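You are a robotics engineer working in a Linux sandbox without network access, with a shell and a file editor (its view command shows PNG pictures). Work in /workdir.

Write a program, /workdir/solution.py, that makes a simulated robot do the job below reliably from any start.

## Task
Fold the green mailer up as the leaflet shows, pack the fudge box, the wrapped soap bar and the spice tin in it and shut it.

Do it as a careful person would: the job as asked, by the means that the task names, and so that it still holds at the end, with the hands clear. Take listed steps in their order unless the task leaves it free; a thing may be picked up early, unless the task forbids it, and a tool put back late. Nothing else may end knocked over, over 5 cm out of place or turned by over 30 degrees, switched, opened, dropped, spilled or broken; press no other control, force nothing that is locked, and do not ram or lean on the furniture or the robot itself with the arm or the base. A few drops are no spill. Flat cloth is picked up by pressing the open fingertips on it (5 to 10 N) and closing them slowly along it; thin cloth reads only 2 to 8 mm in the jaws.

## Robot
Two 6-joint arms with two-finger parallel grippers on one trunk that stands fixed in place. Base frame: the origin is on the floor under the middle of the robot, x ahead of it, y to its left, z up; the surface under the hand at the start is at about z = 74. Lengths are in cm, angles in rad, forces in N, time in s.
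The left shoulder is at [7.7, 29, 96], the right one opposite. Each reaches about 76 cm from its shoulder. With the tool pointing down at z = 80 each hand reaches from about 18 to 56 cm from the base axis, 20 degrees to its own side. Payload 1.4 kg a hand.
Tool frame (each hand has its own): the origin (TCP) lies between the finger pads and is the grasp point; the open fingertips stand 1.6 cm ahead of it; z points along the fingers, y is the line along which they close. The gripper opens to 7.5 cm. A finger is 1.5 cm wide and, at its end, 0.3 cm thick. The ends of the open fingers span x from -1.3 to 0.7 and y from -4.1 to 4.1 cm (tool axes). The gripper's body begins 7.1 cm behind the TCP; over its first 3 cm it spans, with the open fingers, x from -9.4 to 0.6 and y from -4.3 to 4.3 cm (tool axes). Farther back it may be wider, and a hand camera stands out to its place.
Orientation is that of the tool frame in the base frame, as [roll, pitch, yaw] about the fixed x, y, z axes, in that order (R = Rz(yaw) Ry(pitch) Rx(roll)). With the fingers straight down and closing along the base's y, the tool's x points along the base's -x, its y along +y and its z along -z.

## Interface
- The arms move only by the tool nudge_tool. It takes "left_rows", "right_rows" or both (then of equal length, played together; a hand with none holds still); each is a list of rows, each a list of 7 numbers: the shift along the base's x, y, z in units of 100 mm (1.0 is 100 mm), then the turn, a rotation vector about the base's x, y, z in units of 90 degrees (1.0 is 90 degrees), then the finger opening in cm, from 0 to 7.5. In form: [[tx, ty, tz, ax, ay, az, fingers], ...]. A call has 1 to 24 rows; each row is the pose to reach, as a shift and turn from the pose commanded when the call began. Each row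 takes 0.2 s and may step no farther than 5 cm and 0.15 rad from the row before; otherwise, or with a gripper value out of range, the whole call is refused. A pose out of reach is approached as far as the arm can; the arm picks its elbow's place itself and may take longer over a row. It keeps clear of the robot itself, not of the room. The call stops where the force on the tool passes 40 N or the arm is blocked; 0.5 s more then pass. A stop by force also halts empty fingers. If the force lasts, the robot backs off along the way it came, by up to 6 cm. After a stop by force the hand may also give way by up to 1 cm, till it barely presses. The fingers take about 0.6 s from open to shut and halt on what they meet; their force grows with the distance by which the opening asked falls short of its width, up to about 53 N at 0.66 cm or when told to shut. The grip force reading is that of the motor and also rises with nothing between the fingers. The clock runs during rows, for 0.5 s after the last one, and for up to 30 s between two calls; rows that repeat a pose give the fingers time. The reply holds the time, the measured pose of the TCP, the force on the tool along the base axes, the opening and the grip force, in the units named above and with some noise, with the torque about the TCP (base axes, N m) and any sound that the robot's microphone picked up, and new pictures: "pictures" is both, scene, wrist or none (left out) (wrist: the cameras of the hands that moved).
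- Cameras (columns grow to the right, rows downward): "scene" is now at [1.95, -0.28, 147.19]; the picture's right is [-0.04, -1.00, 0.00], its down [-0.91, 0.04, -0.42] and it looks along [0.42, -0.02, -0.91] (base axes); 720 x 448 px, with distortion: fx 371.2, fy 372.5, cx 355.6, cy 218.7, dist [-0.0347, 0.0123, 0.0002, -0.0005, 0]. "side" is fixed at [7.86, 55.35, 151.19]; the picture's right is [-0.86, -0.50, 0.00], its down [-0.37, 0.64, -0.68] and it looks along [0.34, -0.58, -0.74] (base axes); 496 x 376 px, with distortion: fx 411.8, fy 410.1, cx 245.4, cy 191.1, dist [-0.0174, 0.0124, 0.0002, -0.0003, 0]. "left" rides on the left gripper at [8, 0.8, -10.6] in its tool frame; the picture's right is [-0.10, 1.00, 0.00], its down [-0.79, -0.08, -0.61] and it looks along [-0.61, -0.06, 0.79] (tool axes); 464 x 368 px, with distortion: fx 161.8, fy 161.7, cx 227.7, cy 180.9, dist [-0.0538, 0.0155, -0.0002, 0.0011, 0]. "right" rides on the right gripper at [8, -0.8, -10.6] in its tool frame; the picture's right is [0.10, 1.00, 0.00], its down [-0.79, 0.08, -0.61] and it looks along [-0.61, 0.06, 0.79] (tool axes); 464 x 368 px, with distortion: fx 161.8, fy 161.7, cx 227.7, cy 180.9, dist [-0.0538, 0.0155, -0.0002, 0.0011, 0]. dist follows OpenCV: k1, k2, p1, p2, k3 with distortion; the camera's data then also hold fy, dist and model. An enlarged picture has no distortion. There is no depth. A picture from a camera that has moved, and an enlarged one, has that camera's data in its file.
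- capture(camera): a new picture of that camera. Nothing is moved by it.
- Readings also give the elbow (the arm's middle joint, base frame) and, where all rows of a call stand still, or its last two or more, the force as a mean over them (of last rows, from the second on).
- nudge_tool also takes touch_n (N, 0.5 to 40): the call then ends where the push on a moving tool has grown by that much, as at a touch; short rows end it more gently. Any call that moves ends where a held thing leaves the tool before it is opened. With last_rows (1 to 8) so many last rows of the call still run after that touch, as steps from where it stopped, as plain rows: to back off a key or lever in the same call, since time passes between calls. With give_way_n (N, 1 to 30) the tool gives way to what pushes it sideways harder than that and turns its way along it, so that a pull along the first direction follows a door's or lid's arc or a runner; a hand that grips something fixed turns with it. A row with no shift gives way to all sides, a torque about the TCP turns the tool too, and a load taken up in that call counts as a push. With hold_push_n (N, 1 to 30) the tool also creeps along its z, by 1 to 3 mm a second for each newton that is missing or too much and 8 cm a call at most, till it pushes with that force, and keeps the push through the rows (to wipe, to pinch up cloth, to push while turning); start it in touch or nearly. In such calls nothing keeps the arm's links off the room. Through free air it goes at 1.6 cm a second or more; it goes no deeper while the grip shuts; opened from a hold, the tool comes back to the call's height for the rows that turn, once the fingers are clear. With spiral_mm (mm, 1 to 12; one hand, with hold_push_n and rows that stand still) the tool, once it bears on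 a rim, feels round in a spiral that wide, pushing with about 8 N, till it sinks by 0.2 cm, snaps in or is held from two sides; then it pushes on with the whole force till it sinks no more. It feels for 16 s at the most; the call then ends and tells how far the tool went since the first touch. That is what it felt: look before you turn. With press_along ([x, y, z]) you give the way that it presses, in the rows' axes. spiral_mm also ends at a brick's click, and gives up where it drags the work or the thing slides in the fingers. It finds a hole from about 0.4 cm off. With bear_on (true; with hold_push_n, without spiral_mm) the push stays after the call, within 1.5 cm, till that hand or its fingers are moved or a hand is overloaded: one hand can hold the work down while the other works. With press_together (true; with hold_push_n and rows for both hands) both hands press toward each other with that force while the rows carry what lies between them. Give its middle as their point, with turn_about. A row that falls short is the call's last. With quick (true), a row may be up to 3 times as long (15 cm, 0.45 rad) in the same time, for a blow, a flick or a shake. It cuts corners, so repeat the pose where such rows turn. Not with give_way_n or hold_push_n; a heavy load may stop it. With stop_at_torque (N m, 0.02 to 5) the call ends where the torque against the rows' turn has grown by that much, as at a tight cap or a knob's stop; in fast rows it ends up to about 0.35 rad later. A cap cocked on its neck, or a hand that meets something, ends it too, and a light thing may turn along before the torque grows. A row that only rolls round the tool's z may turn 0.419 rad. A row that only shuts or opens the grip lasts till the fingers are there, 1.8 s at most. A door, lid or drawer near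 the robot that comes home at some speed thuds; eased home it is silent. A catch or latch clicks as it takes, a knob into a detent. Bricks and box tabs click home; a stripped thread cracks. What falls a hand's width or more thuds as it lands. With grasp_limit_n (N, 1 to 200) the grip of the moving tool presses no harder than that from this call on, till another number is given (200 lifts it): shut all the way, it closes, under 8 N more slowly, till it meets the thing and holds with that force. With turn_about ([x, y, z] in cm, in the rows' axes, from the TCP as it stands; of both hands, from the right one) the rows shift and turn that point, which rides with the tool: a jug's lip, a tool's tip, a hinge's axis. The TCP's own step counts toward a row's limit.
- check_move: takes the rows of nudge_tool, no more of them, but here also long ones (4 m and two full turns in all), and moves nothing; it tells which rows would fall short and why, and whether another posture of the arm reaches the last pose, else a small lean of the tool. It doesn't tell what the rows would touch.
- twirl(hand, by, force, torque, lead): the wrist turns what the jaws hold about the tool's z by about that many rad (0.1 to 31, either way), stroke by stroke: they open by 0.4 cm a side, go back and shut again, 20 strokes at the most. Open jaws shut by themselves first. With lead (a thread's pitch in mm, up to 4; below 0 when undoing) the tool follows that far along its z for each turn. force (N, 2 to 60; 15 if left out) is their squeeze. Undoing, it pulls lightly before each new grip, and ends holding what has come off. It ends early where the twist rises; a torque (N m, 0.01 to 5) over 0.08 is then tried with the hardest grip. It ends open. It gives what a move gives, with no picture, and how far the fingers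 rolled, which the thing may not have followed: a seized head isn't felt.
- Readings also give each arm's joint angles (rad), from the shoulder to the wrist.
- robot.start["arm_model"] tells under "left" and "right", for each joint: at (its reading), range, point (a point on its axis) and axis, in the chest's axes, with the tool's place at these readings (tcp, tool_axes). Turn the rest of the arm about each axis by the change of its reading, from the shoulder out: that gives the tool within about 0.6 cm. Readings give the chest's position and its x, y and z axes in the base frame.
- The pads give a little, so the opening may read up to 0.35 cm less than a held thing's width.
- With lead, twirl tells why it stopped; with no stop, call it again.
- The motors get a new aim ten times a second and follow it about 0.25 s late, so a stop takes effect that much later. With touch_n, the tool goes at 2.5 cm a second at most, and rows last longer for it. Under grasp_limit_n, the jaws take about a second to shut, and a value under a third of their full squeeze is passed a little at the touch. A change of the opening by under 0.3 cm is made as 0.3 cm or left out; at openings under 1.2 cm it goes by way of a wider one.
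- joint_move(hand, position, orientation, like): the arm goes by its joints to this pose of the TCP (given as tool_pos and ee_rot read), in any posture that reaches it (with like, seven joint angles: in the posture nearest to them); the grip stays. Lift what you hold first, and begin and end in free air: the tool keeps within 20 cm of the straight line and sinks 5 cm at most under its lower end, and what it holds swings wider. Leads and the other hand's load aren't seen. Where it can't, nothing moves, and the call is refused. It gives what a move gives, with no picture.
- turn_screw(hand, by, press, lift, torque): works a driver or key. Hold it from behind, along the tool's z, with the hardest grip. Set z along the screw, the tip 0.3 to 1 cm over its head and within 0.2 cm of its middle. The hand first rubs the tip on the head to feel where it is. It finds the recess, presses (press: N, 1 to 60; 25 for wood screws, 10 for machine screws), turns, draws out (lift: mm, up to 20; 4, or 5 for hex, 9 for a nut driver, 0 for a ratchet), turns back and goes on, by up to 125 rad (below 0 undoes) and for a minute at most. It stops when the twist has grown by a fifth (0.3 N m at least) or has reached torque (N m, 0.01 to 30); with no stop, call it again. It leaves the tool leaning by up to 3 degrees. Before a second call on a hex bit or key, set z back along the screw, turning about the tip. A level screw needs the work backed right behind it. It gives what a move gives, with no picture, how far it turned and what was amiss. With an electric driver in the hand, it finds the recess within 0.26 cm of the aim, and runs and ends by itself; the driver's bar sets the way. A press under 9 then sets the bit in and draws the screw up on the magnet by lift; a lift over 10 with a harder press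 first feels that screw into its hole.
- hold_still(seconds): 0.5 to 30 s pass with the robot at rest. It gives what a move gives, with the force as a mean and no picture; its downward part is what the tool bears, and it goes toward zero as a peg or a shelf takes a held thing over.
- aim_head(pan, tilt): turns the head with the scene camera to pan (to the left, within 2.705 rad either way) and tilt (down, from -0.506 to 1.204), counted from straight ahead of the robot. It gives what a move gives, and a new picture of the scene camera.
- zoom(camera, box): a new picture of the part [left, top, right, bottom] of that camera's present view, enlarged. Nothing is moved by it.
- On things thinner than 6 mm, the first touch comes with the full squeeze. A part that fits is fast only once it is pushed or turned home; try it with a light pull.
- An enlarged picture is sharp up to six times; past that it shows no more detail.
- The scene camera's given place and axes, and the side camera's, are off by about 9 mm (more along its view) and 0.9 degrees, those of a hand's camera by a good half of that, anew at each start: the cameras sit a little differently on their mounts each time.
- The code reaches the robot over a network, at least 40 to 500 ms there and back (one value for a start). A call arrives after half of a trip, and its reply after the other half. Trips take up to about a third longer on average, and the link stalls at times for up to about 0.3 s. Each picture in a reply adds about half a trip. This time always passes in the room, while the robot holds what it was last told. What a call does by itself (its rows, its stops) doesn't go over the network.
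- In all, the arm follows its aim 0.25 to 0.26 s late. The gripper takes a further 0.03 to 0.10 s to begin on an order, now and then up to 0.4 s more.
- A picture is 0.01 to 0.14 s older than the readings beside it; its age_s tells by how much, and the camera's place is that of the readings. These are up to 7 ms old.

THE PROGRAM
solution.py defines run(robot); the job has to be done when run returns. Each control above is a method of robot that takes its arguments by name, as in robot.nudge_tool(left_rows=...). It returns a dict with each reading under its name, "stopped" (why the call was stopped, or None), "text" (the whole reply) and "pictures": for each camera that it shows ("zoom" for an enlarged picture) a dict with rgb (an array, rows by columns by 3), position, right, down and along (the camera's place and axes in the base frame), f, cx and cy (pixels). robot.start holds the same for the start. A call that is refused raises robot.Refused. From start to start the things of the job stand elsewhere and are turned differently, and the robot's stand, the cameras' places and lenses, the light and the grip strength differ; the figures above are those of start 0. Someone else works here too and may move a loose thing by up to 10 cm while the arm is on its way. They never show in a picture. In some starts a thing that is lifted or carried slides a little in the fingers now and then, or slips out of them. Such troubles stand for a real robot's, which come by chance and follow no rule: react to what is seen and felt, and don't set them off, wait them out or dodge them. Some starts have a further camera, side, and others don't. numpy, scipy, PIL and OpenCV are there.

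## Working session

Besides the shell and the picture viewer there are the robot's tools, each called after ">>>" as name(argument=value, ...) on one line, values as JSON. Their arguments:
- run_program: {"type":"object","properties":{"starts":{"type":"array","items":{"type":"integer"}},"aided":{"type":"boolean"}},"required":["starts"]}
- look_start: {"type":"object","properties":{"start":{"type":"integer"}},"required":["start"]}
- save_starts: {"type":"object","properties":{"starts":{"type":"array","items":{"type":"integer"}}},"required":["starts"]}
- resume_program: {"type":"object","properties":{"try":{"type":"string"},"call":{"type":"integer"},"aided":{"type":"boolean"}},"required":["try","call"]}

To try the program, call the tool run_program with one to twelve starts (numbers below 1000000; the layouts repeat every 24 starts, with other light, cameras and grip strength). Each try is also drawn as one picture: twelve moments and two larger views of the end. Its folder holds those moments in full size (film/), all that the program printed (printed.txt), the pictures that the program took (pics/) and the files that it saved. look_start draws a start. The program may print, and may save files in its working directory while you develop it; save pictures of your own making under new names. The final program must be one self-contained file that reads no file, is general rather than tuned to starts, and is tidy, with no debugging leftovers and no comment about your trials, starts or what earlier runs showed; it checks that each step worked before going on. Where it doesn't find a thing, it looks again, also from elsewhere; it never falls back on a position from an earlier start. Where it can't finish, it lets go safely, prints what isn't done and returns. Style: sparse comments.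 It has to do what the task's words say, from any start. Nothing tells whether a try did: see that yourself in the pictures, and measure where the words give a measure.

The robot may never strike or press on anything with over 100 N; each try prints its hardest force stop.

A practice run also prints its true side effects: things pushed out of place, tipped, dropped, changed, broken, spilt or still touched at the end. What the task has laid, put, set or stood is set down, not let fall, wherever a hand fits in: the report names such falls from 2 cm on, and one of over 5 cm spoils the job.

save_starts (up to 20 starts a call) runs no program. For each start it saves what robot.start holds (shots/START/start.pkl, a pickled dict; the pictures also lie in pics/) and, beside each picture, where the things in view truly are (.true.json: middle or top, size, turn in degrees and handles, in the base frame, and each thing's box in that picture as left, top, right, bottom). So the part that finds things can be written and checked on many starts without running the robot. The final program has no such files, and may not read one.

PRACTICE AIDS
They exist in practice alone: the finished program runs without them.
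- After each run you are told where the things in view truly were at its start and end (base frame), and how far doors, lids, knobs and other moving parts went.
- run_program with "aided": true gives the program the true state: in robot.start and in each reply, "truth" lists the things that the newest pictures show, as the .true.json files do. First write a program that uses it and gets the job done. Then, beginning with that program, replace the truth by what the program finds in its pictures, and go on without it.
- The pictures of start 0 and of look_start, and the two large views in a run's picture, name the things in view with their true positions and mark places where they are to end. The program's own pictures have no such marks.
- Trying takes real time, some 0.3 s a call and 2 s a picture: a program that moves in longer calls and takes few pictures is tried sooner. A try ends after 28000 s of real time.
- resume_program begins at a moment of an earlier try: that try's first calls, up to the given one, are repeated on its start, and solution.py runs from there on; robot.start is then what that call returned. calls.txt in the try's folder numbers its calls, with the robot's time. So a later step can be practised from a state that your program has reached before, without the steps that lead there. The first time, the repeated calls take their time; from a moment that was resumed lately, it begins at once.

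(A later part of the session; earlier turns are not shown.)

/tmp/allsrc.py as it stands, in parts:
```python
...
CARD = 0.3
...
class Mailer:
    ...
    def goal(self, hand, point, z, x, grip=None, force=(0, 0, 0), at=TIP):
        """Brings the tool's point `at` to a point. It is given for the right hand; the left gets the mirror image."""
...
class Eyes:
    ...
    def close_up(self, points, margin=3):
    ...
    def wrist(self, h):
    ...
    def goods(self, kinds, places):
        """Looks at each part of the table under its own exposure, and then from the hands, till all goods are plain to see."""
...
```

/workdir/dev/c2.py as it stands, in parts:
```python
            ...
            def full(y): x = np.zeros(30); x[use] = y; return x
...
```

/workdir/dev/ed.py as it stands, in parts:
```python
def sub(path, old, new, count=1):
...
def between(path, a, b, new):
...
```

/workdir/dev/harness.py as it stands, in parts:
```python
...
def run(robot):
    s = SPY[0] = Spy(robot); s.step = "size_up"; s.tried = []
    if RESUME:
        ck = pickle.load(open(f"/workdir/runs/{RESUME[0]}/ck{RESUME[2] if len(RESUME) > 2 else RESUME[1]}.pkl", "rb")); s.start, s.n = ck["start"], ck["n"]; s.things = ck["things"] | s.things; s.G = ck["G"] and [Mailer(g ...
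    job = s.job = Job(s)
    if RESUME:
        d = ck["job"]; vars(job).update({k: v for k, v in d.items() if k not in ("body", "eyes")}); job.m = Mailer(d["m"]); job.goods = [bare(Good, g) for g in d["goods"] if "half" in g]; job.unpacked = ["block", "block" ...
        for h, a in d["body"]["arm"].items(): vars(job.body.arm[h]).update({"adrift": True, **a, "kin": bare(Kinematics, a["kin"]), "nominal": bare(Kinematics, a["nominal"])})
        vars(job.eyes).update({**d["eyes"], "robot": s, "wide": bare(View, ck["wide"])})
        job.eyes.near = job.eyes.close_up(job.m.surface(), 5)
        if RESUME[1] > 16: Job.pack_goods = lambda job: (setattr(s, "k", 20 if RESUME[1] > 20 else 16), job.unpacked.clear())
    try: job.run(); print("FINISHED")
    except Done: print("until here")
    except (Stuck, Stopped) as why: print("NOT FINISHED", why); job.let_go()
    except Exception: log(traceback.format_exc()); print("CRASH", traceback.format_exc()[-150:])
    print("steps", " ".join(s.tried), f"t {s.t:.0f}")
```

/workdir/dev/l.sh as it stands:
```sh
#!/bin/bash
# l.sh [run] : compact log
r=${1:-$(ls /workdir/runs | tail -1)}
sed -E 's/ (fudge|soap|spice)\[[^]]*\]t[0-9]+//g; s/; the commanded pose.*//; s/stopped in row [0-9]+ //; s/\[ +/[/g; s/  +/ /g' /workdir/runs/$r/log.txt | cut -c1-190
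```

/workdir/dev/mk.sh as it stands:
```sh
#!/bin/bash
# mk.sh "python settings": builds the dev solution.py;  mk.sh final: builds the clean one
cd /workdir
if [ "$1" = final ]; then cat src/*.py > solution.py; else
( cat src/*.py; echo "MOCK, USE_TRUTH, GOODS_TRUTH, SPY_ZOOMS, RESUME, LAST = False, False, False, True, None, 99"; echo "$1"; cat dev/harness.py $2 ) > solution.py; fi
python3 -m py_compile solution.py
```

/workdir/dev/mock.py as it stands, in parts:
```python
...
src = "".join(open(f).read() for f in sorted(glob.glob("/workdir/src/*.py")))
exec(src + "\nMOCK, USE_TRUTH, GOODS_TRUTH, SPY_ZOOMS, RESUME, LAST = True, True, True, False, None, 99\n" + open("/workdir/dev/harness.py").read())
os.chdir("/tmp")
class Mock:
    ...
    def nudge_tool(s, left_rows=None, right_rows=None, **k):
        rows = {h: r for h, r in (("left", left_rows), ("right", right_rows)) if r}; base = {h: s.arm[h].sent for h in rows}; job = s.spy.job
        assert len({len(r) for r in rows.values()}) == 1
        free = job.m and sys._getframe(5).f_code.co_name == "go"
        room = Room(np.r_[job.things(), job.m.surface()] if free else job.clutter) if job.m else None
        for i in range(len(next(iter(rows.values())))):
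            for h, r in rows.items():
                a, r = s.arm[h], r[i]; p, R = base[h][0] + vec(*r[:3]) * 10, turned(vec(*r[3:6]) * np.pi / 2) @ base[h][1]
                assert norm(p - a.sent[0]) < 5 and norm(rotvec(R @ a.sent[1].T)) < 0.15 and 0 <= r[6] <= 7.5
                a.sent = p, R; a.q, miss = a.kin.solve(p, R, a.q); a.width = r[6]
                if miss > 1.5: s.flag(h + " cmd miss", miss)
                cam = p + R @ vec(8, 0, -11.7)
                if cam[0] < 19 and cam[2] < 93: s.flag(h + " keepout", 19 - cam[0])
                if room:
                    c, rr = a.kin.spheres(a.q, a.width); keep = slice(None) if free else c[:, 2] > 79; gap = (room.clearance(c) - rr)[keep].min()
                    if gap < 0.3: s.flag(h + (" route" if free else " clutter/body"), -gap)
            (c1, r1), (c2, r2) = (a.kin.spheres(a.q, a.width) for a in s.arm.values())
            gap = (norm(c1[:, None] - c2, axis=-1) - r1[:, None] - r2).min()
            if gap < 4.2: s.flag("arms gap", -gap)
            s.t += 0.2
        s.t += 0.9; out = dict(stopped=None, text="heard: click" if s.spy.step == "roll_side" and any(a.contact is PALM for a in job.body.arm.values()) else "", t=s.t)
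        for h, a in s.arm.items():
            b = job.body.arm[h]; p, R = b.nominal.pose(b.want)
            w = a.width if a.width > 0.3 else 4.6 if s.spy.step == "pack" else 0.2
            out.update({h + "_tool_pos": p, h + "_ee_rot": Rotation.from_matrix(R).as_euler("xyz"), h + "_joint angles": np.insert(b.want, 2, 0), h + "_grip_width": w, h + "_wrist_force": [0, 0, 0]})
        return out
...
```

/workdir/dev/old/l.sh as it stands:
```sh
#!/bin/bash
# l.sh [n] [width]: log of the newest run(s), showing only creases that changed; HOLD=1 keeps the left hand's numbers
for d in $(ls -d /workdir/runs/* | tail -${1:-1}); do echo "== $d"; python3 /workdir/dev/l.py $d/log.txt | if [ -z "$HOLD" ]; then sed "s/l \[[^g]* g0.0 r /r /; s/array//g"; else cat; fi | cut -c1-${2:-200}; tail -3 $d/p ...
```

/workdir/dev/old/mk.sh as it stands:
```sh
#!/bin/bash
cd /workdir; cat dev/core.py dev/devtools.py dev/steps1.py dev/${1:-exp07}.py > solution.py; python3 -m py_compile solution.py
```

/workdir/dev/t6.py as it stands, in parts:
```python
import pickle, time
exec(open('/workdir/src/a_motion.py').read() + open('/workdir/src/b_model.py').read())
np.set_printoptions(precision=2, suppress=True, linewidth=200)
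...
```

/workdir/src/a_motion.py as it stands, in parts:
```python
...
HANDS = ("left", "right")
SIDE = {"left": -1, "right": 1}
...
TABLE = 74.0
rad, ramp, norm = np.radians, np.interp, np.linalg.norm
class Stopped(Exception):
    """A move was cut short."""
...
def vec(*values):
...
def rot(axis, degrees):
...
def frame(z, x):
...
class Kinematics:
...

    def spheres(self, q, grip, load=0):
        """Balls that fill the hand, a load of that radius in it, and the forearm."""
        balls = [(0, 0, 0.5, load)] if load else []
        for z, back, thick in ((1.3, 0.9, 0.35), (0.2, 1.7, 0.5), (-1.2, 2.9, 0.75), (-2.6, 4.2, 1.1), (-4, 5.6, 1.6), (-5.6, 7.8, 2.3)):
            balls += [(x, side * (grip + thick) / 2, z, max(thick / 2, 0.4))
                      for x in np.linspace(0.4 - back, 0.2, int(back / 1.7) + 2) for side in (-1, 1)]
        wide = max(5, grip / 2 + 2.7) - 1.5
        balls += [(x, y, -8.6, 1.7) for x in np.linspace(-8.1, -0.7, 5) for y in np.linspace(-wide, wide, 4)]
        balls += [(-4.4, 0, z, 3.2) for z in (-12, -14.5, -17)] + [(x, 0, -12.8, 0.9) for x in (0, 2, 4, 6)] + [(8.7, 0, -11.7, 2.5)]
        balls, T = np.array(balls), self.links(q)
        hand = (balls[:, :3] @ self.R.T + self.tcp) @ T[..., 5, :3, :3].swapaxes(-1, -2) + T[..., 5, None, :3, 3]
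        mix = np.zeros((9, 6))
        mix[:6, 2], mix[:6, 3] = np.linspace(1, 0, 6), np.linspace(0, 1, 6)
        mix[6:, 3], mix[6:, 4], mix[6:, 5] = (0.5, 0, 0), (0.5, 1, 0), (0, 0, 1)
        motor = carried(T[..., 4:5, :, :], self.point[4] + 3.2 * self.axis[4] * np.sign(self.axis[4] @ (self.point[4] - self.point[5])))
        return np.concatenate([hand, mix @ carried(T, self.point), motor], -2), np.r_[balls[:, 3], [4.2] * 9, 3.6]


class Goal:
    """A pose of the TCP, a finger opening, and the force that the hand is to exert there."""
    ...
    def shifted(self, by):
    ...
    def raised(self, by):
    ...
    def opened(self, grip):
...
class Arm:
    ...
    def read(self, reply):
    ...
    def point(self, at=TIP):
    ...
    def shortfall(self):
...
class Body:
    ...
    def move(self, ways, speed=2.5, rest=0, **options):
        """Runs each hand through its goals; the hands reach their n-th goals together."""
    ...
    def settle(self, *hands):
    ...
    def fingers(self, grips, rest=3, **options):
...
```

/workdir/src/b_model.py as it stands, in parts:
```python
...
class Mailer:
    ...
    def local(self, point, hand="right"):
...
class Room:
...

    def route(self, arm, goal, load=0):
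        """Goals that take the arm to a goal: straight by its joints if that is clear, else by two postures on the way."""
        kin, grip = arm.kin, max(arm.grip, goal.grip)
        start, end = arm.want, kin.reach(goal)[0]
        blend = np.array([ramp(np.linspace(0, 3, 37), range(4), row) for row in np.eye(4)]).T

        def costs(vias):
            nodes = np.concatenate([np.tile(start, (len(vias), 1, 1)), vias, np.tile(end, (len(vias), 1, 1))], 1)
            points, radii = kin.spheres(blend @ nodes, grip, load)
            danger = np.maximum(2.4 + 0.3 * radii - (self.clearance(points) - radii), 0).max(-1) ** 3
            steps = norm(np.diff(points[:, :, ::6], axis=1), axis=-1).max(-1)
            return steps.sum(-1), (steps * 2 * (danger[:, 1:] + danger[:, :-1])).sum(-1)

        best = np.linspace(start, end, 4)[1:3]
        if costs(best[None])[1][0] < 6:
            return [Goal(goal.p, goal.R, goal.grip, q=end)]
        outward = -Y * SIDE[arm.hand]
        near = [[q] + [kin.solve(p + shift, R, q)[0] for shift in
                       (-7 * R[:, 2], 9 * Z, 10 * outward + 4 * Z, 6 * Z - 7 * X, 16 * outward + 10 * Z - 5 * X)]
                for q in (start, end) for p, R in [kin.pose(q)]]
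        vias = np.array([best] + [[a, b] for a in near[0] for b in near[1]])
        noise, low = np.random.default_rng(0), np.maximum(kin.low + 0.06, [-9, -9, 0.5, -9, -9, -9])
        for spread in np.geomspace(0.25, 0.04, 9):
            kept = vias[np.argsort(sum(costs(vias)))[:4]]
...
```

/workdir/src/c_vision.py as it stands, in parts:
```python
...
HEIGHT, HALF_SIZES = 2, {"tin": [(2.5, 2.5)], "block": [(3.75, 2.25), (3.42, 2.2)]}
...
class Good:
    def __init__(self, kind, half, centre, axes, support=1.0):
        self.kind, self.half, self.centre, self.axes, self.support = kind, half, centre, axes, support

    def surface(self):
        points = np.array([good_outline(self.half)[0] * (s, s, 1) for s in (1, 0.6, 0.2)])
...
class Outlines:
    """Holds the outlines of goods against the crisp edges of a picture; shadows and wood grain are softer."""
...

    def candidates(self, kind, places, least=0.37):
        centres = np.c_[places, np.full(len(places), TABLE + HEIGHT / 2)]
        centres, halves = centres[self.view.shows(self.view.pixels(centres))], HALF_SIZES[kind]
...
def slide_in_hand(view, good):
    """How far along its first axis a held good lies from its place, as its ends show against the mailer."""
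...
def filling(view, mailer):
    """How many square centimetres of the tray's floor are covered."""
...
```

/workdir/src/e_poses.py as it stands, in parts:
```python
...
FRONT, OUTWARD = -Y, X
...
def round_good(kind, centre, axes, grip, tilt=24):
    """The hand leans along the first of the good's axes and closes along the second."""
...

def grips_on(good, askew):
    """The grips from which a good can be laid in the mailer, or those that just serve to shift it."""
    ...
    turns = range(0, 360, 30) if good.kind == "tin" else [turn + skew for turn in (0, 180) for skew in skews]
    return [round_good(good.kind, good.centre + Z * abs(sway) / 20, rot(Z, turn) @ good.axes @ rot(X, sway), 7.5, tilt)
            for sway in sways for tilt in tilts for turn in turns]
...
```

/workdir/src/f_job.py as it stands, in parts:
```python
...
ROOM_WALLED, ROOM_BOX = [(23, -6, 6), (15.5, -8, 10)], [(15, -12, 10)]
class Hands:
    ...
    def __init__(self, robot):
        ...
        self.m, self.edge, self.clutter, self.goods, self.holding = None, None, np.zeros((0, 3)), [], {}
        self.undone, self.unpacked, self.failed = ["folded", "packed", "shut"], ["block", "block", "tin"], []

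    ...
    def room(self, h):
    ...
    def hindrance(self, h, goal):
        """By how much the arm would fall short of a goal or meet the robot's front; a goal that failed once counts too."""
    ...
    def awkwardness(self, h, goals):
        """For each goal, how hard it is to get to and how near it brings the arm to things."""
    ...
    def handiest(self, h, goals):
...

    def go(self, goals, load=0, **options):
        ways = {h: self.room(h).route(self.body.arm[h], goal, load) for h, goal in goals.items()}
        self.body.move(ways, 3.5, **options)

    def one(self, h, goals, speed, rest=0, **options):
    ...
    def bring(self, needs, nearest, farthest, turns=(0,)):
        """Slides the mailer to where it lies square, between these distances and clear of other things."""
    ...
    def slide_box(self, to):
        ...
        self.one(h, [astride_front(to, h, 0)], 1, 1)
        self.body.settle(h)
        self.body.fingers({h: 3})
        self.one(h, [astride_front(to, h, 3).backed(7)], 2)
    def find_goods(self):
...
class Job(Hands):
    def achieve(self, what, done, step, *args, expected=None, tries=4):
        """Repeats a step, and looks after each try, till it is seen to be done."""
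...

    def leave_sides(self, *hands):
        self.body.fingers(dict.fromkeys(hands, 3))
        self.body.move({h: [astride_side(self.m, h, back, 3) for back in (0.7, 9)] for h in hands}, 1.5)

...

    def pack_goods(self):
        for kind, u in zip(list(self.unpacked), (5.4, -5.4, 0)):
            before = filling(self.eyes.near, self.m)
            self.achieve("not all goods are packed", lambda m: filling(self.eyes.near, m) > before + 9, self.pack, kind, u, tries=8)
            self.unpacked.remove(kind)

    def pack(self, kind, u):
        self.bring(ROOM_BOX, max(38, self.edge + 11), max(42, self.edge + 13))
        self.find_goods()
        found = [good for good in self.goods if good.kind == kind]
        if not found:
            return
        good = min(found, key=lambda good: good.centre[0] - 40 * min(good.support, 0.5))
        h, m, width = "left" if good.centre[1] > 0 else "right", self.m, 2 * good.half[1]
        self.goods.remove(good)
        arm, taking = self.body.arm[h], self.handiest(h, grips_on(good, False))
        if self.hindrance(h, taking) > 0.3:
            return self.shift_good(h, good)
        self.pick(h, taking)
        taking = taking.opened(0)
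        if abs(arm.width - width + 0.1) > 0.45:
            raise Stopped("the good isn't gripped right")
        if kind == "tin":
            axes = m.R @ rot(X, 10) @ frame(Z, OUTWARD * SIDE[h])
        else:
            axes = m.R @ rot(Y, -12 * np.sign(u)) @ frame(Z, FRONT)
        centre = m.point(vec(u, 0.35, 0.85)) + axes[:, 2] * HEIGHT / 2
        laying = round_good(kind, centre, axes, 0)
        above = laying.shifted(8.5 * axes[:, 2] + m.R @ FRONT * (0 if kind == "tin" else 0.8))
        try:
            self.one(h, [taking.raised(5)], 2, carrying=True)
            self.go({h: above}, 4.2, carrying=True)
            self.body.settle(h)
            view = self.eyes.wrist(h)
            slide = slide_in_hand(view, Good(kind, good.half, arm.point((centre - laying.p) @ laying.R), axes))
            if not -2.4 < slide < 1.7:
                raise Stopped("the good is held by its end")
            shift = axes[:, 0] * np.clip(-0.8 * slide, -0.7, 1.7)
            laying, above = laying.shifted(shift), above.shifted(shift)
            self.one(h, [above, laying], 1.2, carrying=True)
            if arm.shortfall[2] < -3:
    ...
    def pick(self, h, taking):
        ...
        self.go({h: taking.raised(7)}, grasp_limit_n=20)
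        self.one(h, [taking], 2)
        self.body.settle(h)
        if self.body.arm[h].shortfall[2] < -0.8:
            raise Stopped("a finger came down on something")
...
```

```bash
cd /workdir; dev/l.sh 121_start353 | sed -n '/== 13/,$p' | grep -v "left the tool" | sed -n '12,60p' | cut -c1-140; echo; for r in runs/119_* runs/118_*; do dev/l.sh $(basename $r) | grep -A4 "heard: click" | grep -oE " F[0-9]+" | tr -d '\n'; echo -n " | "; done
```

```text
LOOK[323] (41.0,-2.4,-2) s0.94 right front=89 back=88 LO=90 LT=15 LI=71 LFE=90 LBE=84
 [324] l[8.1 2.2 3.3] d[0. 0.9 0.9] g4.5 | LO=86 LI=117
 [325] l[8.5 1.9 1.8] d[-0.3 1.2 1.3] g3.8 | LO=89 LI=132
 [326] l[9. 1.9 1.7] d[-0.2 1.2 0.7] g2.3 | LT=32
 [328] l[9.6 2.3 1.9] d[-0.1 0.8 0.5] g1.4 | LT=48 LI=125
 [329] l[9.5 2.9 2.7] d[-0.1 0.5 0.1] g1.4 | 
LOOK[330] (40.8,-2.2,-2) s0.93 left right front=88 back=88 LW=-4
 [331] l[9.7 3.2 2.8] d[0. 0.3 0. ] g1.6 | LT=56 LI=122
 [332] l[9.8 3.2 2.8] d[-0. 0.2 0.1] g1.6 | LT=59
 [333] l[9.9 3.4 2.8] d[-0.2 0.1 0.1] g1.6 | 
 [334] l[10. 3.4 2.6] d[-0.2 0.1 -0.4] g1.6 | LT=68 LI=112
 [335] l[9.9 3.3 2.4] d[-0.2 0.1 -0.2] g1.6 F25 | box(40.8,-2.1,-3) LT=73 LI=107
 >>[336] heard: click, click
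 [336] l[9.9 3.2 2.2] d[-0.2 0.2 0. ] g1.6 F27 | LT=82 LI=98
 [338] l[9.8 3. 2. ] d[-0.2 0.4 0.2] g1.4 | LT=87 LI=94
 [339] l[9.5 3.1 2. ] d[0.1 0.4 0.2] g2.2 | LT=89 LI=91
 [340] l[9.5 3. 1.8] d[0.1 0.4 0.4] g2.2 F25 | 
 [341] l[9.1 3.5 2.6] d[0.3 -0. 0.2] g2.2 | LI=88
 [342] l[9. 3.4 2.6] d[0.4 0.1 0.2] g3.0 r[8.8 1.1 1.4] d[0.6 1.7 0.6] g3.0 | box(40.4,-2.0,-3)
 [343] l[9.8 -4.2 7.3] d[-0.2 0.5 0.6] g3.0 r[9.3 -4.8 7.4] d[0.2 1.1 0.5] g3.0 | RT=83
LOOK[347] (40.4,-2.2,-4) s0.75 left right front=89 back=89
 filling 0
 filling 0
== 14 pack ('block', 5.4) call 347 t 697
GOODS 3 tin[31.9 22.1] s0.85 e0.3,0 block[28.6 -41.4] s0.76 e0.1,-1 block[37.9 -44.5] s0.75 e0.2,-1
 [351] r[39.3 -9.3 7.4] d[0. 0.4 0.3] g7.5 | 
 [352] r[39.2 -9.9 0.4] d[0.1 1. 0.3] g7.5 | 
 [353] r[39.6 -8. 0.6] d[-0.2 -0.9 0. ] g7.5 | 
 [354] r[39.2 -9. 0.5] d[0.2 0.1 0.1] g7.5 | 
 [355] r[39.2 -9.2 0.5] d[0.2 0.3 0.1] g4.5 | 
 [356] r[39.2 -8.6 5.7] d[0.1 -0.4 -0. ] g4.5 |
 [357] r[4. -1.4 9.4] d[-0.5 0.3 0.4] g4.5 |
 [358] r[2.8 -1. 9.8] d[0.7 -0.1 -0. ] g4.5 |
 [359] r[3.7 -1.4 9.6] d[-0.2 0.3 0.2] g4.5 |
 slide -0.1
 [361] r[5.3 -0.6 1.4] d[-0.1 0.2 0.1] g4.5 |
 [362] r[5. -0.2 1.5] d[0.2 -0.1 0. ] g4.5 | 
 [363] r[5.4 -0.6 1.4] d[-0.2 0.2 0.1] g4.5 | 
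 [364] r[5.5 -0.6 1.3] d[-0.2 0.3 0.1] g5.2 | 
 [365] r[3.6 -1.2 9.6] d[-0.1 -0. 0.2] g5.2 | 
LOOK[367] (40.4,-2.2,-4) s0.79 left right front=89 back=88
 filling 36
 filling 36
PRINT until here
PRINT steps 1 2 3 4 5 6 7 8 9 11 12 13 14 t 733

 |  F25 F25 |  F25 |  F25 |  F26 F25 |  F27 F25 |  F24 F24 F27 F26 |  F24 F26 |  F24 |  F25 F26 F25 F25 |  F25 |  F26 F25 | 
```

```bash
cd /workdir && dev/l.sh 121_start353 | sed -n '/== 13/,$p' | sed -n '1,14p' | cut -c1-140; for r in runs/119_*; do echo $r; dev/l.sh $(basename $r) | sed -n '/== 13/,/== 14/p' | grep -E "^ \[[0-9]+\] [lr].* g(0\.[0-9]|1\.[0-4]|3\.0)" | grep -E "g0\.|g1\.[0-2]|g3.0 r" | cut -c1-110 | head -4; done; sed -n '330,366p' runs/120_start353/calls.txt | awk '{printf "%s:%s ", $1,$2}'
```

```text
== 13 roll_side ('left',) call 312 t 634
 [313] r[9.6 -4.1 7.5] d[-0.1 0.4 0.4] g3.5 | 
 [314] r[9.5 2.6 2.2] d[0.1 0.1 0.2] g3.5 | 
 [315] r[9.6 2.9 2.3] d[-0. -0.1 -0. ] g3.5 | 
 [316] r[9.4 3.1 2.2] d[0.1 -0. -0.2] g0.8 | 
LOOK[317] (40.4,-2.0,-0) s0.93 right front=88 back=88 LO=32 LT=16 LI=13 LFE=91 LBE=84
 [318] l[21.4 1.9 8.5] d[-0. 0.2 0. ] g4.5 | 
 [319] l[19.4 1.2 5.5] d[-0.2 0.3 0.3] g4.5 | 
 [320] l[7.9 3.8 6.7] d[0.6 -0.7 -1.2] g4.5 | box(42.0,-3.7,-5) LO=90 LT=19 LI=59 LBE=90
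 [321] r[10.2 3.4 2.1] d[-0.5 -0.6 -0.1] g0.9 | box(41.5,-2.7,-2) LI=63
 [322] r[9.8 2.8 2.2] d[-0.1 -0.1 -0.2] g0.8 | box(40.9,-2.3,-2) LI=66
LOOK[323] (41.0,-2.4,-2) s0.94 right front=89 back=88 LO=90 LT=15 LI=71 LFE=90 LBE=84
 [324] l[8.1 2.2 3.3] d[0. 0.9 0.9] g4.5 | LO=86 LI=117
 [325] l[8.5 1.9 1.8] d[-0.3 1.2 1.3] g3.8 | LO=89 LI=132
runs/119_start336
 [339] r[9.5 2.6 1.4] d[0.1 0.5 0.6] g0.9 | 
 [344] r[10.4 3. 1.5] d[-0.7 0.1 0.5] g0.9 | 
 [345] r[9.7 2.5 1.5] d[0. 0.6 0.5] g0.9 | box(40.1,-1.0,2) LI=79
 [365] l[8.8 3.6 2.8] d[0.6 -0.2 -0. ] g3.0 r[8.5 2.2 1.3] d[1.3 1.2 0.7] g2.9 | RT=90
runs/119_start338
 [317] r[9.4 3. 2. ] d[0.1 0.1 -0. ] g0.9 | box(40.4,2.9,4)
 [341] l[9.2 3.3 2.6] d[0.2 0.1 0.2] g3.0 r[9.7 2.3 1.5] d[-0. 0.1 0.5] g3.0 | RT=85
 [342] l[9.9 -4.2 7.4] d[-0.4 0.5 0.5] g3.0 r[9.6 -3.6 7.6] d[-0.1 -0.1 0.3] g3.0 | 
runs/119_start339
 [363] r[9.6 2.9 2. ] d[-0. 0.2 -0. ] g0.9 | box(41.2,-0.6,5)
 [368] r[10.1 3.1 1.9] d[-0.5 -0.4 0.1] g0.9 | box(42.4,-1.3,2) LI=78
 [369] r[9.9 2.5 2. ] d[-0.3 0.2 -0. ] g0.9 | box(41.8,-1.1,2) LI=81
 [389] l[9. 3.5 2.8] d[0.4 -0. 0.1] g3.0 r[8.6 0.8 1.2] d[0.5 1.8 0.8] g3.0 | box(41.4,-0.8,1) RT=92
runs/119_start341
 [343] l[9.6 3.1 2.2] d[-0. 0. -0.2] g0.8 | 
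 [348] l[9.7 2.9 2. ] d[-0.1 -0. -0. ] g0.8 | RI=86
runs/119_start344
 [340] l[9.2 2.9 2. ] d[0.3 0.2 0. ] g0.8 | 
 [345] l[9.6 2.6 1.9] d[0.2 0.1 0.1] g0.8 | 
 [346] l[9.6 2.5 2. ] d[0.1 0.2 0. ] g0.8 | RI=87
 [366] l[10.2 1.6 1.3] d[-0.7 1.2 0.7] g3.0 r[9.3 3.2 2.6] d[0.1 0.2 0.3] g3.0 | 
runs/119_start356
 [339] r[9.6 3. 2.1] d[-0. 0.1 -0.1] g0.9 | box(41.1,-2.4,2)
 [344] r[10.2 3.1 2. ] d[-0.4 -0.5 -0. ] g0.9 | box(42.4,-3.1,-0) LI=71
 [345] r[10. 2.5 2.1] d[-0.2 0.2 -0.1] g0.9 | box(41.7,-2.8,-0) LI=74
 [366] l[9. 3.6 2.8] d[0.4 -0.1 0.1] g3.0 r[8.9 1.1 1.4] d[0.4 1.6 0.6] g3.0 | 
330:668.2 331:669.8 332:669.9 333:672.1 334:673.1 335:675.1 336:676.9 337:678.7 338:680.3 339:682.0 340:683.6 341:685.2 342:687.6 343:688.4 344:689.8 345:692.0 346:694.2 347:695.4 348:697.6 349:699.6 350:705.3 351:706.7 352:707.5 353:708.3 354:708.4 355:710.2 356:710.4 357:711.7 358:717.1 359:718.5 360:719.6 361:720.8 362:723.0 363:727.2 364:728.0 365:728.8 366:728.9 
```

```bash
cd /workdir && python3 - <<'E'
exec(open('dev/ed.py').read())
sub('src/f_job.py', '''    def leave_sides(self, *hands):
        self.body.fingers''', '''    def leave_sides(self, *hands):
        self.body.move({h: [self.body.arm[h].here] for h in hands}, 1, 1)
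        self.body.fingers''')
sub('src/f_job.py', '''        self.one(h, [taking], 2)
        self.body.settle(h)
        if self.body.arm[h].shortfall[2] < -0.8:''', '''        self.one(h, [taking.raised(1.8)], 2)
        self.body.settle(h)
        self.one(h, [taking.raised(0.1)], 0.6, 1)
        if self.body.arm[h].shortfall[2] < -0.8:''')
sub('src/a_motion.py', '''    def spheres(self, q, grip, load=0):
        """Balls that fill the hand, a load of that radius in it, and the forearm."""
        balls = [(0, 0, 0.5, load)] if load else []
''', '''    def spheres(self, q, grip, load=()):
        """Balls that fill the hand, the points of a load in it, and the forearm."""
        balls = [(*point, 0.4) for point in load]
''')
sub('src/b_model.py', 'def route(self, arm, goal, load=0):', 'def route(self, arm, goal, load=()):')
sub('src/f_job.py', '''    def go(self, goals, load=0, **options):
        ways = {h: self.room(h).route(self.body.arm[h], goal, load) for h, goal in goals.items()}
        self.body.move(ways, 3.5, **options)
''', '''    def go(self, goals, **options):
        self.body.move({h: self.room(h).route(self.body.arm[h], goal) for h, goal in goals.items()}, 3.5, **options)

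    def carry(self, h, goal):
        self.one(h, self.room(h).route(self.body.arm[h], goal, self.load), 2.5, carrying=True)
''')
sub('src/f_job.py', '''self.undone, self.unpacked, self.failed = ["folded", "packed", "shut"], ["block", "block", "tin"], []''',
 '''self.undone, self.unpacked, self.failed, self.load = ["folded", "packed", "shut"], ["block", "block", "tin"], [], ()''')
between('src/f_job.py', '''        self.pick(h, taking)
        taking = taking.opened(0)
''', '''            self.body.settle(h)
            view = self.eyes.wrist(h)''', '''        self.pick(h, good, taking, 0.45)
        level = m.R @ frame(Z, OUTWARD * SIDE[h] if kind == "tin" else FRONT)
        axes = (rot(m.R @ X, 10) if kind == "tin" else rot(m.R @ Y, -12 * np.sign(u))) @ level
        centre = m.point(vec(u, 0.35, 0.85)) + axes[:, 2] * HEIGHT / 2
        laying = round_good(kind, centre, axes, 0)
        above = laying.shifted(8.5 * axes[:, 2] + m.R @ FRONT * (0 if kind == "tin" else 0.8))
        try:
            if abs(m.local(good.centre)[0]) > 21:
                self.carry(h, round_good(kind, m.point(vec(18.5 * SIDE[h], -2, HEIGHT / 2 + LIFT)), level, 0))
            self.carry(h, above)
''')
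E
sed -n '/    def pack(self/,/# -------.* the lid/p' src/f_job.py; cat dev/ed.py
```

```text
    def pack(self, kind, u):
        self.bring(ROOM_BOX, max(38, self.edge + 11), max(42, self.edge + 13))
        self.find_goods()
        found = [good for good in self.goods if good.kind == kind]
        if not found:
            return
        good = min(found, key=lambda good: good.centre[0] - 40 * min(good.support, 0.5))
        h, m, width = "left" if good.centre[1] > 0 else "right", self.m, 2 * good.half[1]
        self.goods.remove(good)
        arm, taking = self.body.arm[h], self.handiest(h, grips_on(good, False))
        if self.hindrance(h, taking) > 0.3:
            return self.shift_good(h, good)
        self.pick(h, good, taking, 0.45)
        level = m.R @ frame(Z, OUTWARD * SIDE[h] if kind == "tin" else FRONT)
        axes = (rot(m.R @ X, 10) if kind == "tin" else rot(m.R @ Y, -12 * np.sign(u))) @ level
        centre = m.point(vec(u, 0.35, 0.85)) + axes[:, 2] * HEIGHT / 2
        laying = round_good(kind, centre, axes, 0)
        above = laying.shifted(8.5 * axes[:, 2] + m.R @ FRONT * (0 if kind == "tin" else 0.8))
        try:
            if abs(m.local(good.centre)[0]) > 21:
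                self.carry(h, round_good(kind, m.point(vec(18.5 * SIDE[h], -2, HEIGHT / 2 + LIFT)), level, 0))
            self.carry(h, above)
            self.body.settle(h)
            view = self.eyes.wrist(h)
            slide = slide_in_hand(view, Good(kind, good.half, arm.point((centre - laying.p) @ laying.R), axes))
            if not -2.4 < slide < 1.7:
                raise Stopped("the good is held by its end")
            shift = axes[:, 0] * np.clip(-0.8 * slide, -0.7, 1.7)
            laying, above = laying.shifted(shift), above.shifted(shift)
            self.one(h, [above, laying], 1.2, carrying=True)
            if arm.shortfall[2] < -3:
                raise Stopped("the good came down on a wall")
        except Stopped as why:
            if arm.width > width - 1 and "left the tool" not in str(why):
                self.put_back(h, taking)
            raise
        self.body.settle(h)
        self.body.fingers({h: width + 0.7}, grasp_limit_n=200)
        self.one(h, [above.opened(width + 0.7)], 1.5)

    def pick(self, h, taking):
        self.failed.append(taking)
        self.go({h: taking.raised(7)}, grasp_limit_n=20)
        self.one(h, [taking.raised(1.8)], 2)
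        self.body.settle(h)
        self.one(h, [taking.raised(0.1)], 0.6, 1)
        if self.body.arm[h].shortfall[2] < -0.8:
            raise Stopped("a finger came down on something")
        self.body.fingers({h: 0}, 6)
        if not 4 < self.body.arm[h].width < 6.3:
            raise Stopped("the good isn't in the fingers")
        self.failed.pop()

    def shift_good(self, h, good):
        """Sets a good that lies awkwardly down on a free spot where the hand gets at it well."""
        taking, things = self.handiest(h, grips_on(good, True)), np.r_[self.things(), self.m.surface()][:, :2]
        spots = sorted((vec(x, -SIDE[h] * y, good.centre[2]) for x in range(30, 51, 2) for y in range(26, 43, 2)),
                       key=lambda spot: norm(spot - good.centre) + 6 * max(0, 8 - norm(things - spot[:2], axis=1).min()))
        turns = [rot(Z, way - np.degrees(np.arctan2(taking.R[1, 0], taking.R[0, 0]))) for way in (90, -90)]
        setting = self.handiest(h, [Goal(spot + R @ (taking.p - good.centre), R @ taking.R, 7.5) for spot in spots[:3] for R in turns])
        self.pick(h, taking)
        self.one(h, [taking.opened(0).raised(5)], 2, carrying=True)
        self.put_back(h, setting.opened(0))
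        self.body.fingers({h: 6.5}, grasp_limit_n=200)
        self.one(h, [setting.opened(6.5).raised(7)], 2)

    def put_back(self, h, taking):
        self.one(h, [self.body.arm[h].here.raised(max(0.5, TABLE + 12 - self.body.arm[h].here.p[2]))], 1.5, carrying=True)
        self.go({h: taking.raised(5)}, 4.2, carrying=True)
        self.one(h, [taking], 1.2, carrying=True)

    # ------------------------------------------------------------ the lid
def sub(path, old, new, count=1):
    path = "/workdir/" + path; s = open(path).read(); assert old in s, old; open(path, "w").write(s.replace(old, new, count))
def between(path, a, b, new):
    path = "/workdir/" + path; s = open(path).read(); i = s.index(a); j = s.index(b, i) if b else len(s); open(path, "w").write(s[:i] + new + s[j:])
```

```bash
cd /workdir && python3 - <<'E'
exec(open('dev/ed.py').read())
between('src/f_job.py', '''    def pack_goods(self):''', '''    # ------------------------------------------------------------ the lid''', '''    def pack_goods(self):
        for kind, u in zip(list(self.unpacked), (5.4, -5.4, 0)):
            self.filled = filling(self.eyes.near, self.m)
            self.achieve("not all goods are packed", lambda m: self.fuller() and not self.retrievals, self.pack, kind, u, tries=9)
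            self.unpacked.remove(kind)

    def fuller(self):
        return filling(self.eyes.near, self.m) > self.filled + 9

    def pack(self, kind, u):
        if self.retrievals and self.fuller():
            return self.retrieve(kind)
        self.bring(ROOM_BOX, max(38, self.edge + 11), max(42, self.edge + 13))
        self.find_goods()
        found = [good for good in self.goods if good.kind == kind]
        if not found:
            return
        good = min(found, key=lambda good: good.centre[0] - 40 * min(good.support, 0.5))
        h = "left" if good.centre[1] > 0 else "right"
        self.goods.remove(good)
        taking = self.handiest(h, grips_on(good, False, 7.5))
        if self.hindrance(h, taking) > 0.3:
            return self.shift_good(h, good, 7.5)
        self.pick(h, good, taking)
        self.retrievals = 2
        try:
            above = self.lay(h, good, u)
        except Stopped as why:
            if self.body.arm[h].width > good.width - 1 and "left the tool" not in str(why):
                self.set_down(h, taking)
            raise
        self.retrievals = 0
        self.body.fingers({h: good.width + 0.7}, grasp_limit_n=200)
        self.one(h, [above.opened(good.width + 0.7)], 1.5)

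    def pick(self, h, good, taking):
        arm = self.body.arm[h]
        self.failed.append(taking)
        self.go({h: taking.raised(7)}, grasp_limit_n=20)
        self.one(h, [taking.raised(1.8)], 2)
        self.body.settle(h)
        self.one(h, [taking.raised(0.1)], 0.6, 1)
        if arm.shortfall[2] < -0.8:
            raise Stopped("a finger came down on something")
        self.body.fingers({h: 0}, 6)
        if not 4 < arm.width < 6.3:
            raise Stopped("the good isn't in the fingers")
        self.failed.pop()
        self.load = (good.surface() - taking.p) @ taking.R

    def lay(self, h, good, u):
        """Carries a good low over the table, lifts it over the wall and lowers it to the tray's floor."""
        m, arm, tin = self.m, self.body.arm[h], good.kind == "tin"
        if abs(arm.width - good.width + 0.1) > 0.45:
            self.failed.append(arm.here)
            raise Stopped("the good isn't gripped right")
        level = m.R @ frame(Z, OUTWARD * SIDE[h] if tin else FRONT)
        axes = (rot(m.R @ X, 10) if tin else rot(m.R @ Y, -12 * np.sign(u))) @ level
        centre = m.point(vec(u, 0.35, 0.85)) + axes[:, 2] * HEIGHT / 2
        laying = round_good(good.kind, centre, axes, 0)
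        above = laying.shifted(8.5 * axes[:, 2] + m.R @ FRONT * (0 if tin else 0.8))
        self.lift(h)
        if abs(m.local(good.centre)[0]) > 21:
            self.carry(h, round_good(good.kind, m.point(vec(18.5 * SIDE[h], -2, 3.6)), level, 0))
        self.carry(h, above)
        self.body.settle(h)
        view = self.eyes.wrist(h)
        slide = slide_in_hand(view, Good(good.kind, good.half, arm.point((centre - laying.p) @ laying.R), axes))
        if not -2.4 < slide < 1.7:
            raise Stopped("the good is held by its end")
        shift = axes[:, 0] * np.clip(-0.8 * slide, -0.7, 1.7)
        self.one(h, [above.shifted(shift), laying.shifted(shift)], 1.2, carrying=True)
        if arm.shortfall[2] < -3:
            raise Stopped("the good came down on a wall")
        self.body.settle(h)
        self.laid.append(m.local(centre))
        return above.shifted(shift)

    def lift(self, h):
        here = self.body.arm[h].here
        within = (np.abs(self.m.local(here.p)[:2]) < (11, 7)).all()
        self.one(h, [here.raised(max(0.5, TABLE + (12 if within else 4.7) - here.p[2]))], 1.5, carrying=True)

    def set_down(self, h, setting):
        self.lift(h)
        self.carry(h, setting.opened(0).raised(3))
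        self.one(h, [setting.opened(0)], 1, carrying=True)
        self.body.fingers({h: 6.5}, grasp_limit_n=200)
        self.one(h, [setting.opened(6.5).raised(7)], 2)

    def shift_good(self, h, good, opening):
        """Sets a good that lies awkwardly down on a free spot where the hand gets at it well."""
        taking, things = self.handiest(h, grips_on(good, True, opening)), np.r_[self.things(), self.m.surface()][:, :2]
        spots = sorted((vec(x, -SIDE[h] * y, TABLE + HEIGHT / 2) for x in range(30, 51, 2) for y in range(26, 43, 2)),
                       key=lambda spot: norm(spot - good.centre) + 6 * max(0, 8 - norm(things - spot[:2], axis=1).min()))
        turns = [rot(Z, way - np.degrees(np.arctan2(taking.R[1, 0], taking.R[0, 0]))) for way in (90, -90)]
        setting = self.handiest(h, [Goal(spot + R @ (taking.p - good.centre), R @ taking.R, 7.5) for spot in spots[:3] for R in turns])
        self.pick(h, good, taking)
        self.set_down(h, setting)

    def retrieve(self, kind):
        """Takes out a good that has fallen into the tray, so that it can be laid properly."""
        self.retrievals -= 1
        floor = self.m.point(np.mgrid[-7:7.1:0.5, -3.5:3.6:0.5, :1].reshape(3, -1).T)
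        found = [good for good in Outlines(self.eyes.close_up(floor, 9)).candidates(kind, floor[:, :2], CARD)
                 if all(norm(self.m.local(good.centre) - place) > 3 for place in self.laid)]
        if found:
            good = max(found, key=lambda good: good.support)
            h = min(HANDS, key=lambda h: self.awkwardness(h, grips_on(good, True, good.width + 1.3)[::3]).min())
            self.shift_good(h, good, good.width + 1.3)

''')
sub('src/f_job.py', '''        self.undone, self.unpacked, self.failed, self.load = ["folded", "packed", "shut"], ["block", "block", "tin"], [], ()
''', '''        self.undone, self.unpacked, self.laid = ["folded", "packed", "shut"], ["block", "block", "tin"], []
        self.failed, self.load, self.filled, self.retrievals = [], (), 0, 0
''')
sub('src/e_poses.py', 'def grips_on(good, askew):', 'def grips_on(good, askew, opening):')
sub('src/e_poses.py', 'rot(X, sway), 7.5, tilt)', 'rot(X, sway), opening, tilt)')
sub('src/c_vision.py', '''half, centre, axes, support

''', '''half, centre, axes, support
        self.width = 2 * half[1]

''')
sub('src/c_vision.py', '''    def candidates(self, kind, places, least=0.37):
        centres = np.c_[places, np.full(len(places), TABLE + HEIGHT / 2)]''', '''    def candidates(self, kind, places, floor=0, least=0.37):
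        centres = np.c_[places, np.full(len(places), TABLE + floor + HEIGHT / 2)]''')
sub('dev/harness.py', '''job.undone = [1, 2, 3];''', '''job.undone = [1, 2, 3]; job.retrievals = 0; job.laid = [];''')
E
sed -i 's/sys._getframe(5).f_code.co_name == "go"/"go" in (sys._getframe(5).f_code.co_name,) or job.m and sys._getframe(6).f_code.co_name == "carry"/' dev/mock.py; python3 dev/mock.py 19 2 8 & python3 dev/mock.py 14 17 5; wait; grep -H "^== 14" runs/11[789]*/log.txt runs/121*/log.txt | cut -c1-90
```

```text
layout 19
FINISHED
steps 1 2 3 4 5 6 7 8 9 11 13 14 15 16 18 19 20 21 t 859
   2 start_creases: left keepout 0.0
   3 raise_back: arms gap -1.8
   6 fold_ears: arms gap -4.0
   7 fold_ears: arms gap -4.0
   13 roll_side: arms gap -2.2
   19 bend_wing: arms gap -2.7
   cpu 23
layout 2
FINISHED
steps 1 2 3 4 5 6 7 8 9 11 13 14 15 16 18 19 20 21 t 866
   3 raise_back: arms gap -1.7
   7 fold_ears: arms gap -3.7
   13 roll_side: arms gap -2.3
   15 pack: right clutter/body -0.1
   19 bend_wing: arms gap -2.8
   cpu 23
layout 8
FINISHED
steps 1 2 3 4 5 6 7 8 9 11 13 14 15 16 18 19 20 21 t 858
   3 raise_back: arms gap -1.8
   6 fold_ears: arms gap -4.1
   7 fold_ears: arms gap -4.1
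   13 roll_side: arms gap -2.4
   19 bend_wing: arms gap -2.9
   cpu 23
layout 14
FINISHED
steps 1 2 3 4 5 6 7 8 9 11 13 14 15 16 18 19 20 21 t 856
   2 start_creases: left keepout 0.0
   3 raise_back: arms gap -1.8
   6 fold_ears: arms gap -4.0
   7 fold_ears: arms gap -4.0
   13 roll_side: arms gap -2.2
   19 bend_wing: arms gap -2.7
   cpu 22
layout 17
FINISHED
steps 1 2 3 4 5 6 7 8 9 11 13 14 15 16 18 19 20 21 t 941
   1 raise_inner_walls: arms gap 6.2
   1 raise_inner_walls: right clutter/body 4.4
   1 raise_inner_walls: left clutter/body 4.4
   1 raise_inner_walls: right route 1.9
   1 raise_inner_walls: left route 0.5
   2 start_creases: right clutter/body 0.5
   3 raise_back: left clutter/body 3.0
   3 raise_back: arms gap -1.8
   4 fold_front: left route 4.4
   4 fold_front: left clutter/body 4.4
   4 fold_front: right clutter/body 3.8
   5 fold_back: left route 2.2
   5 fold_back: right route 1.6
   5 fold_back: left clutter/body 4.4
   5 fold_back: right clutter/body 4.4
   6 fold_ears: right clutter/body 3.8
   6 fold_ears: left clutter/body 3.8
   6 fold_ears: right route 0.6
   6 fold_ears: arms gap -3.9
   7 fold_ears: right clutter/body 0.3
   7 fold_ears: left route 0.6
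   7 fold_ears: left clutter/body 4.4
   7 fold_ears: arms gap -4.1
   8 lift_side: right clutter/body 0.3
   8 lift_side: left clutter/body 1.9
   9 lift_side: left clutter/body 0.9
   9 lift_side: right clutter/body 1.4
   11 roll_side: left clutter/body 1.9
   11 roll_side: right clutter/body 1.4
   11 roll_side: right keepout 0.0
   13 roll_side: right clutter/body 0.3
   13 roll_side: left clutter/body 1.4
   13 roll_side: arms gap -2.0
   13 roll_side: left keepout 0.0
   13 roll_side: right keepout 0.0
   18 bend_wing: right route 0.6
   18 bend_wing: left clutter/body 1.9
   18 bend_wing: right clutter/body 1.9
   19 bend_wing: right route 1.4
   19 bend_wing: right clutter/body 1.9
   19 bend_wing: left clutter/body 1.0
   19 bend_wing: arms gap -2.9
   20 bend_flap: right clutter/body -0.1
   21 close_lid: right route 0.6
   21 close_lid: right clutter/body 1.9
   21 close_lid: left clutter/body 1.9
   cpu 34
layout 5
FINISHED
steps 1 2 3 4 5 6 7 8 9 11 13 14 15 16 18 19 20 21 t 861
   3 raise_back: arms gap -1.8
   6 fold_ears: arms gap -4.1
   7 fold_ears: arms gap -4.1
   13 roll_side: arms gap -2.6
   19 bend_wing: arms gap -3.1
   cpu 23
runs/117_start321/log.txt:== 14 pack ('block', 5.4) call 370 t 745
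runs/117_start322/log.txt:== 14 pack ('block', 5.4) call 363 t 713
runs/117_start323/log.txt:== 14 pack ('block', 5.4) call 355 t 746
runs/117_start324/log.txt:== 14 pack ('block', 5.4) call 388 t 829
runs/117_start325/log.txt:== 14 pack ('block', 5.4) call 401 t 872
runs/117_start327/log.txt:== 14 pack ('block', 5.4) call 364 t 840
runs/118_start328/log.txt:== 14 pack ('block', 5.4) call 389 t 827
runs/118_start330/log.txt:== 14 pack ('block', 5.4) call 380 t 748
runs/118_start333/log.txt:== 14 pack ('block', 5.4) call 375 t 885
runs/118_start333/log.txt:== 14 pack ('block', 5.4) call 391 t 927
runs/118_start334/log.txt:== 14 pack ('block', 5.4) call 367 t 778
runs/118_start335/log.txt:== 14 pack ('block', 5.4) call 387 t 767
runs/119_start336/log.txt:== 14 pack ('block', 5.4) call 370 t 734
runs/119_start338/log.txt:== 14 pack ('block', 5.4) call 346 t 688
runs/119_start339/log.txt:== 14 pack ('block', 5.4) call 394 t 835
runs/119_start341/log.txt:== 14 pack ('block', 5.4) call 372 t 844
runs/119_start344/log.txt:== 14 pack ('block', 5.4) call 371 t 822
runs/119_start356/log.txt:== 14 pack ('block', 5.4) call 371 t 718
runs/121_start353/log.txt:== 14 pack ('block', 5.4) call 347 t 697
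```

```bash
cd /workdir && python3 - <<'E'
exec(open('dev/ed.py').read())
sub('src/f_job.py', '''        if abs(arm.width - good.width + 0.1) > 0.45:
            self.failed.append(arm.here)
            raise Stopped("the good isn't gripped right")
''', '')
sub('src/f_job.py', '''        self.retrievals = 2
''', '''        if abs(self.body.arm[h].width - good.width + 0.1) > 0.45:
            raise Stopped("the good isn't gripped right")
        self.retrievals = 2
''')
E
cat > dev/o_drop.py <<'E'
_lay, _carry, DROPPED = Job.lay, Job.carry, set()
def lay(job, h, good, u):
    job.u = u; return _lay(job, h, good, u)
def carry(job, h, goal):
    _carry(job, h, goal)
    if goal.p[2] > TABLE + 9 and job.u in DROPS and job.u not in DROPPED:
        DROPPED.add(job.u); du, dv, turn = DROPS[job.u]
        job.one(h, [Goal(goal.p + job.m.R @ vec(du, dv, 0), rot(Z, turn) @ goal.R, 0)], 2, carrying=True); job.body.fingers({h: 6.5}); raise Stopped("forced: left the tool")
Job.lay, Job.carry = lay, carry
E
dev/mk.sh "RESUME=('118_start333', 14); LAST=16; DROPS={5.4: (-3, -0.5, 25), -5.4: (3, 0, -15), 0: (0, -1.5, 0)}" dev/o_drop.py
```

```text
(no output)
```

>>> resume_program(try="118_start333", call=375, aided=true)

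```text
start 333: the program ran to its end; ended at 1355 s after 207 calls; force stops 0; side effects: gift tin was dropped, not set down; spice tin was let fall 7 cm into its place; picture: runs/122_start333/film.png
truly, at the start (base frame, cm): green mailer middle [41.3, -2.1, 74.1], turned -58.0 degrees; fudge box middle [38.5, -40.0, 75.0], turned -105.0 degrees; green mailer inside top [41.6, -1.9, 74.3], turned -58.0 degrees; wrapped soap bar middle [48.7, -35.6, 75.0], turned -95.0 degrees; spice tin middle [44.3, 28.2, 75.0], turned -93.0 degrees; green mailer right front ear middle [40.4, -16.8, 74.1], turned to -0.0 degrees (shut 90.0, open 0.0); green mailer right wall top middle [50.0, -15.8, 74.1], turned to 0.0 degrees (shut 90.0, open 0.0); green mailer right inner wall middle [51.7, -18.6, 74.1], turned to 0.0 degrees (shut 90.0, open 0.0); green mailer right outer wall middle [48.2, -13.0, 74.1], turned to -0.0 degrees (shut 90.0, open 0.0); green mailer front wall middle [33.9, -6.7, 74.1], turned to 0.0 degrees (shut 90.0, open 0.0); green mailer right back ear middle [54.9, -7.6, 74.1], turned to 0.0 degrees (shut 90.0, open 0.0); green mailer left front ear middle [27.6, 3.5, 74.1], turned to -0.0 degrees (shut 90.0, open 0.0); green mailer back wall middle [48.6, 2.6, 74.1], turned to -0.0 degrees (shut 90.0, open 0.0); green mailer left inner wall middle [30.8, 14.5, 74.1], turned to 0.0 degrees (shut 90.0, open 0.0); green mailer left lid wing middle [50.0, 16.4, 74.1], turned to 0.0 degrees (shut 90.0, open 0.0); green mailer right lid wing middle [61.7, -2.1, 74.1], turned to 0.0 degrees (shut 90.0, open 0.0)
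truly, at the end (base frame, cm): green mailer middle [39.8, -1.4, 74.1], turned -92.0 degrees; fudge box middle [40.1, -6.7, 75.3], turned -2.0 degrees; green mailer inside top [40.2, -1.4, 74.3], turned -92.0 degrees; wrapped soap bar middle [40.9, 4.3, 75.3], turned -2.0 degrees; spice tin middle [40.1, -1.5, 75.3], turned -23.0 degrees; green mailer right lid wing middle [45.4, -12.5, 85.8], turned to 0.1 degrees (shut 90.0, open 0.0); green mailer right wall top middle [39.5, -10.9, 80.3], turned to 81.2 degrees (shut 90.0, open 0.0); green mailer right front ear middle [36.3, -10.8, 77.1], turned to 89.5 degrees (shut 90.0, open 0.0); green mailer right outer wall middle [39.5, -11.3, 77.2], turned to 89.6 degrees (shut 90.0, open 0.0); green mailer right inner wall middle [39.5, -10.6, 77.4], turned to 98.1 degrees (shut 90.0, open 0.0); green mailer left lid wing middle [46.1, 9.3, 85.8], turned to -2.8 degrees (shut 90.0, open 0.0); green mailer left wall top middle [40.1, 8.1, 80.2], turned to 92.7 degrees (shut 90.0, open 0.0); green mailer right back ear middle [42.7, -11.0, 77.1], turned to 89.5 degrees (shut 90.0, open 0.0); green mailer left front ear middle [36.9, 8.2, 77.1], turned to 89.5 degrees (shut 90.0, open 0.0); green mailer left outer wall middle [40.1, 8.4, 77.2], turned to 89.5 degrees (shut 90.0, open 0.0); green mailer left inner wall middle [40.0, 7.7, 77.2], turned to 86.6 degrees (shut 90.0, open 0.0)
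truly, parts that move: green mailer right front ear turns from 90 (shut) to 0 (open) degrees: -0 at the start, -77.9 to 172 on the way, 89.5 at the end; green mailer right wall top turns from 90 (shut) to 0 (open) degrees: 0 at the start, -1.9 to 85.3 on the way, 81.2 at the end; green mailer right inner wall turns from 90 (shut) to 0 (open) degrees: 0 at the start, 0 to 139.7 on the way, 98.1 at the end; green mailer right outer wall turns from 90 (shut) to 0 (open) degrees: -0 at the start, -4.2 to 97 on the way, 89.6 at the end; green mailer front wall turns from 90 (shut) to 0 (open) degrees: 0 at the start, 0 to 161.2 on the way, 89 at the end; green mailer right back ear turns from 90 (shut) to 0 (open) degrees: 0 at the start, -23.8 to 157.8 on the way, 89.5 at the end; green mailer left front ear turns from 90 (shut) to 0 (open) degrees: -0 at the start, -77.9 to 172 on the way, 89.5 at the end; green mailer back wall turns from 90 (shut) to 0 (open) degrees: -0 at the start, -0 to 147.8 on the way, 89.4 at the end
pack was stopped: stopped in row 11 (right hand): the held thing left the tool; the commanded pose is now the measured one
pack was stopped: forced: left the tool
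pack was stopped: forced: left the tool
pack was stopped: stopped in row 7 (right hand): the held thing left the tool; the commanded pose is now the measured one
pack was stopped: stopped in row 2 (left hand): the held thing left the tool; the commanded pose is now the measured one
pack was stopped: forced: left the tool
until here
steps 14 14 14 14 15 15 15 15 15 16 16 16 t 1354
```

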